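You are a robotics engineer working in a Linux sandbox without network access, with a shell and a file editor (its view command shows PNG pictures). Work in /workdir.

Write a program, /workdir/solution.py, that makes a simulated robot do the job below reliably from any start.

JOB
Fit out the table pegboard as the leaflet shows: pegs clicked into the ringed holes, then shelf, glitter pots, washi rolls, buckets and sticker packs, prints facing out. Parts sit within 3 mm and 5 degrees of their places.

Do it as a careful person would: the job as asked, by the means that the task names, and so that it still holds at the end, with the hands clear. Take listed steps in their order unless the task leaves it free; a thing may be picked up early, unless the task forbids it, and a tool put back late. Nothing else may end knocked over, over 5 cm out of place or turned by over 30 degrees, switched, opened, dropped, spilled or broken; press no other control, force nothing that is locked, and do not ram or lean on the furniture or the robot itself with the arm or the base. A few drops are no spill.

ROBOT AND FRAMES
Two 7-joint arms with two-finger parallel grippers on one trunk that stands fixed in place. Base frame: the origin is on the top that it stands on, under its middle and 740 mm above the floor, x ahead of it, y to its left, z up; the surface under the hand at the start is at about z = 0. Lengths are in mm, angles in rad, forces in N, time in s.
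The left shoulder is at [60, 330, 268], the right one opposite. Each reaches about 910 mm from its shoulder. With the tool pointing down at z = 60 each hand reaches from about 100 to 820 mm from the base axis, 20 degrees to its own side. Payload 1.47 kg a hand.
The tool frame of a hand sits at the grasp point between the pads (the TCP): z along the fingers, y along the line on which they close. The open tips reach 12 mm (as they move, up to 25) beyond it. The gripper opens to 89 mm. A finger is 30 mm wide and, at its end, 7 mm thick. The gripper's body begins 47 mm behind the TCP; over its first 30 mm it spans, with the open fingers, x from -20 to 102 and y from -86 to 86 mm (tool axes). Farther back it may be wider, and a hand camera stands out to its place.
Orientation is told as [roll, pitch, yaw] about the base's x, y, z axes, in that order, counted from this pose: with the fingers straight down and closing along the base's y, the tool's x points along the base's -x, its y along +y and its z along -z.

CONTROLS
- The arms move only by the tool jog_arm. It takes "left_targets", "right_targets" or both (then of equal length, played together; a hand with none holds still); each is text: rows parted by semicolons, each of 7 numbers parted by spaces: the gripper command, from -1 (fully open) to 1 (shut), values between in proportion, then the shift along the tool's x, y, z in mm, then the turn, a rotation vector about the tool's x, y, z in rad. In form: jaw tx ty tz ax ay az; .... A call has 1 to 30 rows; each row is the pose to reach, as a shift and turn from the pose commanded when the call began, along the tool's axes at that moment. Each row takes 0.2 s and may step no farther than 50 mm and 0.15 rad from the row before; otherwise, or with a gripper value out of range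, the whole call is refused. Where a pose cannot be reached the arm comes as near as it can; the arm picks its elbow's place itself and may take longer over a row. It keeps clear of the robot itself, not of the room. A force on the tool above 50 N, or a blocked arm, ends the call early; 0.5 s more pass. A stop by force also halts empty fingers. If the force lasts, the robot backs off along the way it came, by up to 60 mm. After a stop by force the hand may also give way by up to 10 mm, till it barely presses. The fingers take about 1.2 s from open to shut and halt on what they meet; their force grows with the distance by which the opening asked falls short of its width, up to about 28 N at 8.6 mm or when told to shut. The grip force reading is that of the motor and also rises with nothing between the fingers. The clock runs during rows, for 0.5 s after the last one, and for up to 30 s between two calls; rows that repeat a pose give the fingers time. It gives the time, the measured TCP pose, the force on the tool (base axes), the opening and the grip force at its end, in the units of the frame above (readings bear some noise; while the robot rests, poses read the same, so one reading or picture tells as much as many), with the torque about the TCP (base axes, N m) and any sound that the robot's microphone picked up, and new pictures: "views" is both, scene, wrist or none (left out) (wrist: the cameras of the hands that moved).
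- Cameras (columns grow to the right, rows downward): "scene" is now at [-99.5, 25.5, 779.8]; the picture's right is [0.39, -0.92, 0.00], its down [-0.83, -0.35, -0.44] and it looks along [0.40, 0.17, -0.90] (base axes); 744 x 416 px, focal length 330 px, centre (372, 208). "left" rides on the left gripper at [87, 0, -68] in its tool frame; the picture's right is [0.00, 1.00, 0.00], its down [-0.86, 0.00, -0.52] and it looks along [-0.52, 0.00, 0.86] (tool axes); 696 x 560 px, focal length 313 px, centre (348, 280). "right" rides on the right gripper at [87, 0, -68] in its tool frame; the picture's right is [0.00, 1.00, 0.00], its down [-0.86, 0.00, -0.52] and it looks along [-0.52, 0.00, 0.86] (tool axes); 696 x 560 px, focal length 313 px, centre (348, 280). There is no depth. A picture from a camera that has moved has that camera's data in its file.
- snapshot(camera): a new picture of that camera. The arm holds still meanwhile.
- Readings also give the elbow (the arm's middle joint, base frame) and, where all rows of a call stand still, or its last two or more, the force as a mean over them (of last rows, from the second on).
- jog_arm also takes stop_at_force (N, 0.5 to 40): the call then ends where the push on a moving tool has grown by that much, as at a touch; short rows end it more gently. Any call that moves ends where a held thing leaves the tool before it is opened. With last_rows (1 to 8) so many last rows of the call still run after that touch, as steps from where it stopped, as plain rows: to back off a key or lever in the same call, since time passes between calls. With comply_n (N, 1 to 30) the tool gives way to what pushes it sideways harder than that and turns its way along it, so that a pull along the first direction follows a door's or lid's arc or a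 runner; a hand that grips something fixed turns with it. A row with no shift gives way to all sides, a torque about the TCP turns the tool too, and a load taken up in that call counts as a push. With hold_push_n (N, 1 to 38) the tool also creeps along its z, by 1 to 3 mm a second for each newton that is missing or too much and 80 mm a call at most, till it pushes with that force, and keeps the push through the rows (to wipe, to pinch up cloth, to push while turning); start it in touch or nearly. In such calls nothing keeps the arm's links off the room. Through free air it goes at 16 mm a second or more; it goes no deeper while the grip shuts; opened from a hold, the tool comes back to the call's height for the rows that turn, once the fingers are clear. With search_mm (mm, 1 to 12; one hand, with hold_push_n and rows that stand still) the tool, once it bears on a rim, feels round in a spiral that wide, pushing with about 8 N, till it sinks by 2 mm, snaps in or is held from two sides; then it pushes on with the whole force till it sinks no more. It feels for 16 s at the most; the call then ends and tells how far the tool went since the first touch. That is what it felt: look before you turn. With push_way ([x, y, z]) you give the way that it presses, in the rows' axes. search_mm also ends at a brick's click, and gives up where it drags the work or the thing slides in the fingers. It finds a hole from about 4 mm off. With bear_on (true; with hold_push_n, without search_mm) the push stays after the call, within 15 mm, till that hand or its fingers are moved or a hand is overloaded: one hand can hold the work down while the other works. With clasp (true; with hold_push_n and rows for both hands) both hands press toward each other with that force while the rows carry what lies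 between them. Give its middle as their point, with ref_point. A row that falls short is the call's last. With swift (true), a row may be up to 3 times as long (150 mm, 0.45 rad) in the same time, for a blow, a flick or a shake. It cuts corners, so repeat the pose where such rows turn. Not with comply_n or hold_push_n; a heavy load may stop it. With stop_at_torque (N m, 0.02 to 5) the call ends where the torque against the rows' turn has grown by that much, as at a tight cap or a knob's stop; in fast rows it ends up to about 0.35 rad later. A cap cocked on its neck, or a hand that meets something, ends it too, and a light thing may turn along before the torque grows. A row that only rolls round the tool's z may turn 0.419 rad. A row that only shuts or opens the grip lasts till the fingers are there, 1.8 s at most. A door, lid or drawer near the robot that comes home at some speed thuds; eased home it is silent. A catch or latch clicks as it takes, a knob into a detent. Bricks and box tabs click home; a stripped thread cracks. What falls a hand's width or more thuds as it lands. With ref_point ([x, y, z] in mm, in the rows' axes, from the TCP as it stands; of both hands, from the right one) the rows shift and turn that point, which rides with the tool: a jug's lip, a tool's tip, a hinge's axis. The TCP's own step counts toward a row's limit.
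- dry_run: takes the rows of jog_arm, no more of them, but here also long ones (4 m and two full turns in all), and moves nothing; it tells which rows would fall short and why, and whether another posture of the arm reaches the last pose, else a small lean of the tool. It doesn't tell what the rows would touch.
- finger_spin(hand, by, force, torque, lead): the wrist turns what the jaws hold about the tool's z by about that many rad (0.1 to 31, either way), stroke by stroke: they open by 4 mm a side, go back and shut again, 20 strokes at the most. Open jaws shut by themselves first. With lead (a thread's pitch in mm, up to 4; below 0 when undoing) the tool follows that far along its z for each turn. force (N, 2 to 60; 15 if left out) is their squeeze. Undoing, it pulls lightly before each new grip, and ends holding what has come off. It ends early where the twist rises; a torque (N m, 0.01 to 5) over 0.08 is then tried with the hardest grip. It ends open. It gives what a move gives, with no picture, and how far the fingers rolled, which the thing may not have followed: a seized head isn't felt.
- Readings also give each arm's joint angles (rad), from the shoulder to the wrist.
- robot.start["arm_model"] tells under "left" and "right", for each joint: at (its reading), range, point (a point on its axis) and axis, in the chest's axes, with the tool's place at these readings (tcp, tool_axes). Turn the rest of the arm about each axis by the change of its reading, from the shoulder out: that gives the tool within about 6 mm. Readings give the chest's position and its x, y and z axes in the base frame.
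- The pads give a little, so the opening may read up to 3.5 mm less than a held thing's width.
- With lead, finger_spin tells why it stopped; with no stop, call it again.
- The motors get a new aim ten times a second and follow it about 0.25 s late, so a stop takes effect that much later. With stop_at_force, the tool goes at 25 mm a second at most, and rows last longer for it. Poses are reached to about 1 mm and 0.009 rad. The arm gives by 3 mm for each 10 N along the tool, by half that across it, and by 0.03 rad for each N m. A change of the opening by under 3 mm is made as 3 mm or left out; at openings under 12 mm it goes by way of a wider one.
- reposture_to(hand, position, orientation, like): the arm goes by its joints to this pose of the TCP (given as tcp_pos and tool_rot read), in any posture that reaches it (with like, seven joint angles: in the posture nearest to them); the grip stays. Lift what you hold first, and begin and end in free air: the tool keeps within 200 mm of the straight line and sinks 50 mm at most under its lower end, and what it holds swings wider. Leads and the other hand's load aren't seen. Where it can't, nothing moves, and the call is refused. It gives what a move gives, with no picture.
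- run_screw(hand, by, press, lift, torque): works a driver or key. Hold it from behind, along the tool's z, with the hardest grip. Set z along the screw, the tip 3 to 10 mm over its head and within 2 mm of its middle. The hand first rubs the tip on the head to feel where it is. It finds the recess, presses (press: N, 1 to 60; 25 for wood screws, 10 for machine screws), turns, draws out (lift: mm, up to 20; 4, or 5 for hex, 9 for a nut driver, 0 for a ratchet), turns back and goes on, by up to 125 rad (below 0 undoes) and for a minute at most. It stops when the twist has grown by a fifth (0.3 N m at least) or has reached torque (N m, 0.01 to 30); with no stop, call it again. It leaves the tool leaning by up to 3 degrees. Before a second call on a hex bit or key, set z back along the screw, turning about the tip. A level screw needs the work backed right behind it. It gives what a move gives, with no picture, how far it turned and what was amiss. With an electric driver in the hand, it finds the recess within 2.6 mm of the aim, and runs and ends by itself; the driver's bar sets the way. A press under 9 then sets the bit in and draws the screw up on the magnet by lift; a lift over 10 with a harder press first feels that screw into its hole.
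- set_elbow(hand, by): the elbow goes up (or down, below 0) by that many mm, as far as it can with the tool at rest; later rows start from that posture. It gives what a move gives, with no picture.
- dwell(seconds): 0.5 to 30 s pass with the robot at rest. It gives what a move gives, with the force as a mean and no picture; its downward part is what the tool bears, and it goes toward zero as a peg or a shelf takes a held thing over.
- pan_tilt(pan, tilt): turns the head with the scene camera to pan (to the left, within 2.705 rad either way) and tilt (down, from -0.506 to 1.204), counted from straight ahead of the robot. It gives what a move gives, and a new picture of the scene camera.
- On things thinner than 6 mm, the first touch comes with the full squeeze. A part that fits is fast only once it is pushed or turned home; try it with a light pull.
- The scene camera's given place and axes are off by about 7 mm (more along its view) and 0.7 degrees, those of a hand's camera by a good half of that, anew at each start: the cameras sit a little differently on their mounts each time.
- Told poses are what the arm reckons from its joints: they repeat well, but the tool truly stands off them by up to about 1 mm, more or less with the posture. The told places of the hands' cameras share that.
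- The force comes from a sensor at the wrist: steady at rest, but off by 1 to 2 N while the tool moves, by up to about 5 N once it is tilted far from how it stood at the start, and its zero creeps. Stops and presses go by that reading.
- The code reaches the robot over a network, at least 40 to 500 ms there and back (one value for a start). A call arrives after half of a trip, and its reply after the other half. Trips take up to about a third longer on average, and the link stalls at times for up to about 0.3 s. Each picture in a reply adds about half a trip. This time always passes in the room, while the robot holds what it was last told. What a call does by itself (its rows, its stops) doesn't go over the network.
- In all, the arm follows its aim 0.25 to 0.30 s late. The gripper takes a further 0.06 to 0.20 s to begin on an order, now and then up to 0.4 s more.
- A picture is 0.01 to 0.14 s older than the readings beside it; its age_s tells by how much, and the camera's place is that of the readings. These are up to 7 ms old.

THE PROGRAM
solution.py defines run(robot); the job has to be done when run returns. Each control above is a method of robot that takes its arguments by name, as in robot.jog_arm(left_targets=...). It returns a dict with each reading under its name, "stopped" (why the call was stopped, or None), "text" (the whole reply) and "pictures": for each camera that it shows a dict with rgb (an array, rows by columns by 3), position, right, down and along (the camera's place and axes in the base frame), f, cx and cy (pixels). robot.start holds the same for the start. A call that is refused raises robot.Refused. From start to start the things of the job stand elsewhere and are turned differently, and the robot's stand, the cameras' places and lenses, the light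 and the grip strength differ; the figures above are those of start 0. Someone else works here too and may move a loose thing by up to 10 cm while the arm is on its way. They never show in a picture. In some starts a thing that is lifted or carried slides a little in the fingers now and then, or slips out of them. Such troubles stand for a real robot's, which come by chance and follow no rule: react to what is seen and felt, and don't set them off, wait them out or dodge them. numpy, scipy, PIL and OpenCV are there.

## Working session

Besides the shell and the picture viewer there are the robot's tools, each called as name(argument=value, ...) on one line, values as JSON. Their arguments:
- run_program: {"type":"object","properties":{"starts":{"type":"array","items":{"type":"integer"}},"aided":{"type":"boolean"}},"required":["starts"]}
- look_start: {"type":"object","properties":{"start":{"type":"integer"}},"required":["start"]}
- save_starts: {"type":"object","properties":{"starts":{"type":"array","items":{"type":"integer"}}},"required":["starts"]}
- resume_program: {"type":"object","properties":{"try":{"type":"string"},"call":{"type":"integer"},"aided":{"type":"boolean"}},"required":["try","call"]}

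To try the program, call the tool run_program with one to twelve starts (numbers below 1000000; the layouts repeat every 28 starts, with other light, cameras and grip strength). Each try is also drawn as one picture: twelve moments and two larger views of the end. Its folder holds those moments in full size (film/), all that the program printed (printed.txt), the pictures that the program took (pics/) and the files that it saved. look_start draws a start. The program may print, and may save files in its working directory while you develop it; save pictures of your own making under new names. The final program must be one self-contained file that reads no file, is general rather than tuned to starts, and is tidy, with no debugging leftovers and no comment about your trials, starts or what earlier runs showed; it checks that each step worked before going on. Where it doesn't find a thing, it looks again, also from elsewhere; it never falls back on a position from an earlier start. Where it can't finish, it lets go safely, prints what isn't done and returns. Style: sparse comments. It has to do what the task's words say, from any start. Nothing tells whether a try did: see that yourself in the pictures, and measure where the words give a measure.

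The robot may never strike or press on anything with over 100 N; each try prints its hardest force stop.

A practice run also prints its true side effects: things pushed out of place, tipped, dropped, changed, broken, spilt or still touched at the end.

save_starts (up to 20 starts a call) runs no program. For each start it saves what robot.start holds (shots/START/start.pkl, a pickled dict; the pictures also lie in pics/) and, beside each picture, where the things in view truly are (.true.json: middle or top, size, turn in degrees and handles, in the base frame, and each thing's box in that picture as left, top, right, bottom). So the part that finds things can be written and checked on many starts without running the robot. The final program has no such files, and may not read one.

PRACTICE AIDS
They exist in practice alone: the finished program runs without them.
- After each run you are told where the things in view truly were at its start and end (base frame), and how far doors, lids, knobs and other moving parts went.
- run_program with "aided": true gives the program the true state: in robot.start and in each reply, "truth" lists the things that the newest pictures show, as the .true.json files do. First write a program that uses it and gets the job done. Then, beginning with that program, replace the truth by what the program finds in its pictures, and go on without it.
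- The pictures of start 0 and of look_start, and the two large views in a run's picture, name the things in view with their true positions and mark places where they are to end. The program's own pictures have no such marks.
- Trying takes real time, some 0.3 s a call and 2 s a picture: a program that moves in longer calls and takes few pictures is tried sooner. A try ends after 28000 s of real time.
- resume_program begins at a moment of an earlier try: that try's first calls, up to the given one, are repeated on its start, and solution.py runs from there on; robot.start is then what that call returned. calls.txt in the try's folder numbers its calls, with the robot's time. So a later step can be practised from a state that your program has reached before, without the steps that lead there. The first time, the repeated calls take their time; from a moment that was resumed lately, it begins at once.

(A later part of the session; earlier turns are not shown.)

```bash
cd /workdir && wc -l parts/*.py dev/*.py && cat build.sh
```

```text
    99 parts/10_geom.py
   174 parts/20_arm.py
   310 parts/30_rig.py
   129 parts/40_shapes.py
   143 parts/45_kinds.py
   272 parts/50_sight.py
   169 parts/60_eyes.py
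   237 parts/70_stock.py
   164 parts/80_plan.py
   393 parts/90_job.py
    47 dev/common.py
    18 dev/drop.py
    37 dev/e1.py
    42 dev/e2.py
    27 dev/e3.py
    23 dev/e4.py
    18 dev/e5.py
    32 dev/e6.py
    21 dev/e7.py
    87 dev/j.py
  2442 total
#!/bin/bash
# build.sh [dev file]: parts -> solution.py (and tmp/lib.py, the plain parts for offline tools)
cd /workdir; cat parts/*.py > solution.py; cp solution.py tmp/lib.py
if [ -n "$1" ]; then cat dev/common.py "$@" >> solution.py; fi
python3 -m py_compile solution.py
```

```bash
cd /workdir && cat parts/10_geom.py parts/40_shapes.py parts/45_kinds.py
```

```text
"""Fits out the table pegboard: pegs, shelf, glitter pots, washi rolls, buckets and sticker packs."""
import itertools
import warnings
from collections import namedtuple
from functools import partial

import cv2
import numpy as np
from scipy.optimize import least_squares
from scipy.spatial.transform import Rotation

HANDS = ("left", "right")
OTHER = {"left": "right", "right": "left"}
SIDE = {"left": 1.0, "right": -1.0}
X, Y, Z = np.eye(3)
DEG = np.pi / 180
norm = np.linalg.norm


class Trouble(Exception):
    """A step did not work; it may be tried again."""


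class Refusal(Trouble):
    pass


# ---------------------------------------------------------------- poses (4 x 4, mm)

def unit(v):
    return np.asarray(v, float) / (norm(v, axis=-1, keepdims=True) + 1e-12)


def heading(angle):
    return np.array([np.cos(angle), np.sin(angle), 0.0])


def shift(v):
    T = np.eye(4)
    T[:3, 3] = v
    return T


def turn(rotvec):
    T = np.eye(4)
    T[:3, :3] = cv2.Rodrigues(np.array(rotvec, float))[0]
    return T


def frame(origin, z, x):
    z = unit(z)
    x = unit(x - z * np.dot(x, z))
    T = shift(origin)
    T[:3, :3] = np.stack([x, np.cross(z, x), z], 1)
    return T


def inv(T):
    out = np.eye(4)
    out[:3, :3] = T[:3, :3].T
    out[:3, 3] = -T[:3, :3].T @ T[:3, 3]
    return out


def apply(T, points):
    return np.asarray(points, float) @ np.swapaxes(T[..., :3, :3], -1, -2) + (T[..., None, :3, 3] if T.ndim > 2 else T[:3, 3])


def rotvec_of(T):
    return Rotation.from_matrix(T[..., :3, :3]).as_rotvec()


def angle_between(a, b):
    return float(np.arccos(np.clip(np.dot(unit(a), unit(b)), -1, 1)))


def gap(A, B):
    return float(norm(A[:3, 3] - B[:3, 3])), float(norm(rotvec_of(inv(A) @ B)))


def blend(A, B, s):
    T = A @ turn(rotvec_of(inv(A) @ B) * s)
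    T[:3, 3] = A[:3, 3] * (1 - s) + B[:3, 3] * s
    return T


def line(poses, step=12.0, twist=0.08):
    out = [poses[0]]
    for A, B in zip(poses, poses[1:]):
        d, a = gap(A, B)
        n = max(1, int(np.ceil(max(d / step, a / twist))))
        out += [blend(A, B, (i + 1) / n) for i in range(n)]
    return np.array(out)


def wrap(angle, period=2 * np.pi):
    return (angle + period / 2) % period - period / 2


# ---------------------------------------------------------------- shapes

def ring_of(count):
    angles = (np.arange(count) + 0.5) * 2 * np.pi / count
    return np.stack([np.cos(angles), np.sin(angles), 0 * angles], 1)


def columns(*parts):
    parts = [np.atleast_2d(np.array(p, float)) for p in parts]
    return np.hstack([np.broadcast_to(p, (max(map(len, parts)), p.shape[1])) for p in parts])


def rim(centre, radius, count, face=Z, wall=True):
    """Edge samples (point, tangent, the normals on either side) of a level circle."""
    out = ring_of(count)
    return columns(centre + radius * out, np.cross(Z, out), face, out if wall else face)


def edge(a, b, one, other, count):
    a, b = np.array(a, float), np.array(b, float)
    return columns(a + (b - a) * ((np.arange(count) + 0.5) / count)[:, None], unit(b - a), one, other)


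def cuboid(size, centre=(0, 0, 0), spacing=8.0):
    half, axes, rows = np.array(size, float) / 2, np.eye(3), []
    for i, s, t in itertools.product(range(3), (1, -1), (1, -1)):
        one, other = s * axes[i - 1], t * axes[i - 2]
        middle = centre + (one + other) * half
        rows.append(edge(middle - axes[i] * half, middle + axes[i] * half, one, other, int(size[i] / spacing + 0.5)))
    return np.vstack(rows)


def tube(centre, heights, radii):
    """Flank samples (point on the axis, axis, radius, slope) of an upright cylinder or cone."""
    heights, radii = np.array(heights, float), np.broadcast_to(radii, len(heights))
    slope = (radii[-1] - radii[0]) / (heights[-1] - heights[0])
    return columns(centre + heights[:, None] * Z, Z, radii[:, None], slope)


def wall(height, radius, count):
    return columns(height * Z + radius * ring_of(count), ring_of(count))


def moved(T, rows):
    rows = rows.reshape(len(rows), -1, 3) @ T[:3, :3].T
    rows[:, 0] += T[:3, 3]
    return rows.reshape(len(rows), -1)


class Shape:
    """How a kind of thing looks and how much room it takes, in its own frame."""

    def __init__(self, edges, patches, solids=(), tubes=(), rests=(), spacing=6.0, sure=0.5):
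        self.edges = np.vstack(edges)
        self.rests, self.spacing, self.sure = rests, spacing, sure
        self.tubes = np.vstack([np.zeros((0, 8)), *tubes])
        self.patches = patches
        self.solids = list(solids)

    def outline(self, eyes):
        """Points and tangents of the outline as seen from each eye, and which of them face it."""
        eyes = eyes[:, None]
        point, tangent, one, other = np.split(self.edges, 4, 1)
        sight = unit(eyes - point)
        facing = [np.maximum((sight * one).sum(2), (sight * other).sum(2)) > 0.08]
        points, tangents = [np.broadcast_to(point, sight.shape)], [np.broadcast_to(tangent, sight.shape)]
        centre, axis, radius, slope = np.split(self.tubes, [3, 6, 7], 1)
        along = ((eyes - centre) * axis).sum(2, keepdims=True)
        across = eyes - centre - along * axis
        cosine = (radius + slope * along) / (norm(across, axis=2, keepdims=True) + 1e-9)
        for s in (1, -1):
            out = cosine * unit(across) + s * np.sqrt(np.clip(1 - cosine ** 2, 0, 1)) * np.cross(axis, unit(across))
            points.append(centre + radius * out)
            tangents.append(axis + slope * out)
            facing.append(abs(cosine[..., 0]) < 0.8)
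        return np.concatenate(points, 1), np.concatenate(tangents, 1), np.concatenate(facing, 1)

    def at(self, pose):
        return [(pose @ T, half, is_round) for T, half, is_round in self.solids]

    def balls(self):
        rows = []
        for T, half, is_round in self.solids:
            radius = np.clip(half.min(), 5, 15)
            inner = np.maximum(half - radius, 0)
            grid = np.array(list(itertools.product(*(np.linspace(-h, h, int(np.ceil(h / radius)) + 1) for h in inner))))
            if is_round:
                grid[:, :2] *= np.minimum(1, inner[0] / (norm(grid[:, :2], axis=1, keepdims=True) + 1e-9))
            rows.append(columns(apply(T, grid), radius * 1.2))
        return np.vstack(rows)


# The board's frame sits on its face at the middle hole of the lowest row: x into it, y left, z up.
PITCH, LOWEST_ROW = 70.0, 100.0
RINGED = [(0, 0), (1, 0), (2, 0), (4, 1), (6, 1), (0, 2), (2, 2), (4, 3), (6, 3)]
OUT_OF_BOARD = frame((0, 0, 0), -X, Z)


def hole(column, row):
    return np.array([0.0, (3 - column) * PITCH, row * PITCH])


def board_shape():
    edges, patches = [], {"teal": [], "dark": [], "yellow": [], "white": []}
    for place in itertools.product(range(7), range(4)):
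        T = shift(hole(*place)) @ OUT_OF_BOARD
        edges.append(moved(T, rim(0 * Z, 11.2 if place in RINGED else 6.15, 12, wall=False)))
        if place in RINGED:
            patches["teal"].append(moved(T, columns(8.7 * ring_of(4), Z)))
        else:
            patches["dark"].append(moved(T, columns(0 * Z, Z)))
        patches["yellow" if place[1] % 2 else "white"].append(moved(T, columns(26 * ring_of(4), Z)))
    solids = [box(shift((150, 0, 77.5)), (303, 526, 357))] + [box(shift((14, s * 252, -94)), (150, 34, 13)) for s in (1, -1)]
    return Shape(edges, {name: np.vstack(rows) for name, rows in patches.items()}, solids)


HOLES = np.array([hole(*place) for place in itertools.product(range(7), range(4))])
BOARD = board_shape()
BOARD_AFAR = Shape([BOARD.edges], {"dark": columns(HOLES, -X),
                                   "yellow": BOARD.patches["yellow"], "white": BOARD.patches["white"],
                                   **{f"{name} end {s}": columns([(0, s * y, z) for y in ys for z in (55, 85, 195, 225)], -X)
                                      for name, ys in (("yellow", (190, 230)), ("other", (256,))) for s in (1, -1)}})
OVER_TABLE = [(-400, -400, -100), (-60, 400, 130)]
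BACK_WALL = box(shift((460, 0, 400)), (600, 4000, 2000))
LEAFLET = box(shift((-72, -525, -100)) @ turn(Y * 30 * DEG) @ shift((100, 0, 165)), (204, 470, 350))
CLOTHES = box(shift((-330, -900, -100)), (520, 860, 110))



Grasp = namedtuple("Grasp", "pose width gape cost")
DOWN = frame((0, 0, 0), -Z, X)
ON_SIDE, OVER = turn(Y * np.pi / 2), turn(X * np.pi)


def spins(count):
    return np.array([turn(Z * 2 * np.pi * k / count) for k in range(count)])


ROUND = np.vstack([spins(24), OVER @ spins(24)])


def grasps(points, tilts, bite, width, gape, cost=0.0, turns=(0, 180), axes=np.eye(4)):
    """The tool comes down the z of axes, tilted about the line on which it closes; its tips pass each point by bite."""
    tip = np.interp(width, [40, 58, 75], [FINGERTIP, 22, 17.5])
    return [Grasp(shift(p) @ axes @ turn(Z * a * DEG) @ turn(Y * t * DEG) @ DOWN @ shift((bite - tip) * Z), width, gape, cost)
            for p, t, a in itertools.product(points, tilts, turns)]


def both(*values):
    return [s * v for v in values for s in ((1, -1) if v else (1,))]


def resting(height, pose=np.eye(4), yaws=1, period=360):
    return [turn(Z * k * period / yaws * DEG) @ shift(height * Z) @ pose for k in range(yaws)]


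class Kind(Shape):
    """A shape that can be handled: its grasps, its like poses, the ways it can rest and its way onto the board."""

    def __init__(self, edges, patches, solids, tubes=(), rests=(), spacing=6.0, sure=0.6, stands=None, lean=np.eye(4), **handling):
        super().__init__(edges, patches, solids, tubes, rests, spacing, sure)
        self.stands, self.lean = stands or rests, lean
        self.load = self.balls()
        self.grasps, self.twins, self.falls, self.entry, self.lift = (handling[key] for key in ("grasps", "twins", "falls", "entry", "lift"))

    def aligned(self, pose, to):
        """Of the poses in which the thing looks the same, the one that is turned least from to."""
        pose = max(pose @ self.twins, key=lambda T: np.trace(T[:3, :3].T @ to[:3, :3]))
        return frame(pose[:3, 3], pose[:3, 2], to[:3, 0]) if self.twins is ROUND else pose


def points_on(xs, ys, zs, normal):
    return columns(np.array(list(itertools.product(xs, ys, zs)), float), normal)


def rectangle(length, width, height, count):
    corners = [(a * length / 2, b * width / 2, height) for a, b in ((1, 1), (-1, 1), (-1, -1), (1, -1))]
    return np.vstack([edge(corners[i - 1], corners[i], Z, Z, count) for i in range(4)])


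def handle(count):
    angles = np.linspace(0.1, np.pi - 0.1, count)
    centres = np.stack([27.5 * np.cos(angles), 0 * angles, 4.7 + 41 * np.sin(angles)], 1)
    return columns(centres, unit(np.stack([-27.5 * np.sin(angles), 0 * angles, 41 * np.cos(angles)], 1)), 1.1, 0)


def tray(edges, wood, insert):
    border = [(x, y) for x in both(1) for y in both(0, 0.4, 0.8)] + [(x, y) for y in both(1) for x in both(0, 0.4, 0.8)]
    inner, outer = (columns([(*np.where(np.abs(p) == 1, TRAY_INSIDE + d, TRAY_INSIDE) * p, z) for p in border], Z) for d, z in ((-9, 6), (14, 0)))
    rims = [box(shift((x, 0, 6)), (5, 260, 13.5)) for x in both(137.5)] + [box(shift((0, y, 6)), (280, 5, 13.5)) for y in both(127.5)]
    return Shape([rectangle(*TRAY_INSIDE * 2, 12.5, 16), rectangle(279, 259, 12.5, 8), *edges], {"dim": inner, "light": outer, "wood": wood},
                 rims + [insert], rests=resting(0, yaws=48), spacing=16, sure=0.6)


TRAY_FLOOR, BLOCK_TOP, TRAY_INSIDE = 6.0, 24.0, np.array([135.5, 125.5])
BLOCK, RACK = shift((60, 45, 0)), shift((95, 0, TRAY_FLOOR)) @ turn(Z * np.pi / 2)
SOCKETS = [BLOCK @ shift((x, y, 48.5)) for x in (-45, 0, 45) for y in (-45, 0, 45)]
PEG_TRAY = tray([moved(BLOCK, rectangle(120, 120, BLOCK_TOP, 14))], moved(BLOCK, points_on(both(22, 55), both(22, 55), [BLOCK_TOP], Z)),
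                box(BLOCK @ shift(15 * Z), (120, 120, 19)))
RACK_TRAY = tray([moved(RACK @ shift(y * Y), rectangle(200, 8.5, 16, 10)[np.r_[10:20, 30:40]]) for y in both(7.75)],
                 moved(RACK, points_on(np.linspace(-94, 94, 11), both(7.75), [16], Z)), box(RACK @ shift(8 * Z), (200, 25, 17)))

PEG = Kind(
    [rim(s * 42.3 * Z, 5.5, 14, s * Z) for s in (1, -1)],
    {"own": np.vstack([wall(h, 6, 6) for h in (-36, -18, 0, 18, 36)])},
    [drum(np.eye(4), 12, 85)], [tube(0 * Z, np.linspace(-38, 38, 12), 6)],
    grasps=[g for tilts, cost in (([25], 0), ([12, 35], 0.3), ([-15, -25], 1.0)) for g in grasps([22.5 * Z], tilts, 17, 12, 28, cost, [0])]
    + grasps([12 * Z], [-66], -1.5, 12, 28, 3, [0]) + grasps([12 * Z], [-78], 1.5, 12, 28, 3, [0]),
    twins=ROUND, rests=[], spacing=5, sure=0.6, falls=resting(6, ON_SIDE, 24, 180) + resting(42.5),
    stands=resting(6, ON_SIDE, 4, 180) + resting(42.5), entry=[(-52, 0, 0)], lift=95)
PRESSES = [g for tilt in (0, *both(12, 22)) for g in grasps([42.5 * Z], [tilt], 0, 0, 0, abs(tilt) / 15, [0])]

POT = Kind(
    [rim(s * 22 * Z, 15, 22, s * Z) for s in (1, -1)],
    {"own": np.vstack([columns(s * 22 * Z + 9 * ring_of(5), s * Z) for s in (1, -1)] + [wall(h, 15, 8) for h in (-11, 11)]),
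     "other": np.vstack([columns(36 * ring_of(8), s * Z) for s in (1, -1)])},
    [drum(np.eye(4), 30, 44)], [tube(0 * Z, np.linspace(-18, 18, 7), 15)],
    grasps=grasps([9 * Z], both(35), 10, 30, 43, 0, [0]) + grasps([9 * Z], both(22, 50), 10, 30, 43, 0.3, [0])
    + grasps([8 * Z], both(62), 6, 30, 43, 2, [0]),
    twins=ROUND, rests=resting(22), falls=resting(15, ON_SIDE, 18, 180),
    entry=[(-25, 0, 40), (0, 0, 12)], lift=60)

ROLL = Kind(
    [rim(s * 7.5 * Z, r, n, s * Z, r > 20) for s in (1, -1) for r, n in ((22, 24), (16.8, 16), (14.5, 16))],
    {"own": np.vstack([columns(s * 7.5 * Z + 19.3 * ring_of(10), s * Z) for s in (1, -1)] + [wall(0, 22, 10)]),
     "core": np.vstack([columns(s * 7.5 * Z + 15.7 * ring_of(12), s * Z) for s in (1, -1)]),
     "other": np.vstack([columns(34 * ring_of(8), s * Z) for s in (1, -1)])},
    [drum(np.eye(4), 44, 15)], [tube(0 * Z, (-3, 3), 22)],
    grasps=[g for tilts, bite, cost in (([0], 4.5, 0), (both(12), 3, 0.1), (both(24), 0.5, 0.8), ([-55], 8, 3))
            for g in grasps([0 * Z], tilts, bite, 44, 56, cost, [0])] + grasps([7 * X, -7 * X], [0], 4.5, 44, 56, 0.8, [0]),
    twins=ROUND, rests=resting(7.5), spacing=3.5, falls=resting(22, ON_SIDE, 12, 180),
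    entry=[(-54, 0, 8.5), (0, 0, 6)], lift=55)

BUCKET = Kind(
    [rim(10 * Z, 25.9, 28, wall=False), rim(-48 * Z, 21.4, 16, -Z)],
    {"own": np.vstack([wall(h, r, 10) for h, r in ((-34, 22.5), (-21, 23.5), (5, 25.5))] + [columns(10 * Z + 25.4 * ring_of(10), Z)]),
     "dark": columns(10 * Z + 18 * ring_of(8), Z)},
    [drum(shift(-19 * Z), 51, 58), box(shift(29 * Z), (59, 5, 38))], [tube(0 * Z, np.linspace(-42, 2, 8), np.linspace(21.9, 25.3, 8)), handle(19)],
    grasps=[g for a in (0, *both(15, 30, 45, 67), 90) for t in both(*((45, 56, 68) if abs(a) < 50 else (68,)))
            for g in grasps([-(6 + 15 / np.sin(abs(t) * DEG)) * Z], [t], 11, 49.5, 70, abs(a) / 40 + abs(abs(t) - 56) / 40, [90 + a])],
    twins=spins(2), rests=resting(48), spacing=4, sure=0.55, stands=resting(48, yaws=6, period=180),
    falls=resting(24.4, turn(Y * 84.5 * DEG) @ turn(Z * np.pi / 2), 24),
    entry=[(-50, 0, 14), (0, 0, 12)], lift=60)
HANDLE = Shape([np.zeros((0, 12))], {}, tubes=[handle(41)])

PACK = Kind(
    [cuboid((62, 4, 95), spacing=6)] + [moved(shift((0, s * 2, 33)) @ turn(-X * s * np.pi / 2), rim(0 * Z, 8.5, 12, wall=False)) for s in (1, -1)],
    {"own": np.vstack([points_on(both(16, 27), [2 * s], (42, 34, 26), s * Y) for s in (1, -1)]
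                      + [points_on(both(28.5), [2 * s], (10, -10), s * Y) for s in (1, -1)]),
     "vivid": points_on((0, *both(18.6)), [-2], (2.6, -16), -Y)},
    [box(np.eye(4), (62, 4, 95))],
    grasps=[g for tilts, bite, cost in (([0], 7, 0), (both(12), 5, 0.3), (both(22), 3, 0.8))
            for g in grasps([(x, 0, 39.5) for x in both(27)], tilts, bite, 4, 16, cost)]
    + [g for s in (1, -1) for g in grasps([-8 * Z], [0], 1.4, 62, 74, 3, both(90), turn(X * s * np.pi / 2))],
    twins=spins(1), rests=[], sure=0.55, stands=resting(47.5, yaws=4), falls=[T for s in (1, -1) for T in resting(2, turn(X * s * np.pi / 2), 30)],
    lean=shift(41.5 * Z) @ turn(X * 12.5 * DEG) @ shift(-41.5 * Z), entry=[(-58, 0, 2.5), (0, 0, 2.5)], lift=45)

SHELF = Kind(
    [cuboid((190, 54, 15), (0, 0, 4))] + [rim((x, 0, 11.5), 16, 20, wall=False) for x in (-60, 0, 60)],
    {"own": np.vstack([points_on(both(30, 86), (-19, 0, 19), [11.5], Z), points_on((-60, 0, 60), both(22), [11.5], Z),
                       points_on(both(0, 30, 60), (-19, 0, 19), [-3.5], -Z)] + [points_on(both(20, 55, 85), [27 * s], [4], s * Y) for s in (1, -1)]),
     "other": np.vstack([points_on(xs, ys, [4], s * Z) for xs, ys in ((both(0, 70), both(44)), (both(112), both(12))) for s in (1, -1)])},
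    [box(shift(4 * Z), (190, 54, 15))] + [box(shift((x, 0, -7.5)), (10, 54, 8)) for x in both(83)],
    grasps=grasps([(x, 0, 4) for x in both(42)], [0, *both(18, 34)], 4.5, 54, 70)
    + grasps([(x, 0, 4) for x in both(42)], [0, *both(12)], 3, 54, 70, 2, axes=OVER)
    + [g._replace(cost=abs(t) / 50 + abs(x) / 60) for x in (0, *both(30)) for t in (0, *both(18, 36, 52))
       for g in grasps([(x, 16, 4)], [t], 11, 15, 34, axes=turn(-X * np.pi / 2))],
    twins=spins(2), rests=resting(11.5, yaws=18, period=180), spacing=10, sure=0.67, stands=resting(11.5, yaws=6, period=180),
    falls=resting(11.5, OVER, 18, 180) + resting(27, turn(X * np.pi / 2), 36),
    entry=[(-60, 0, 18), (0, 0, 12)], lift=60)
```

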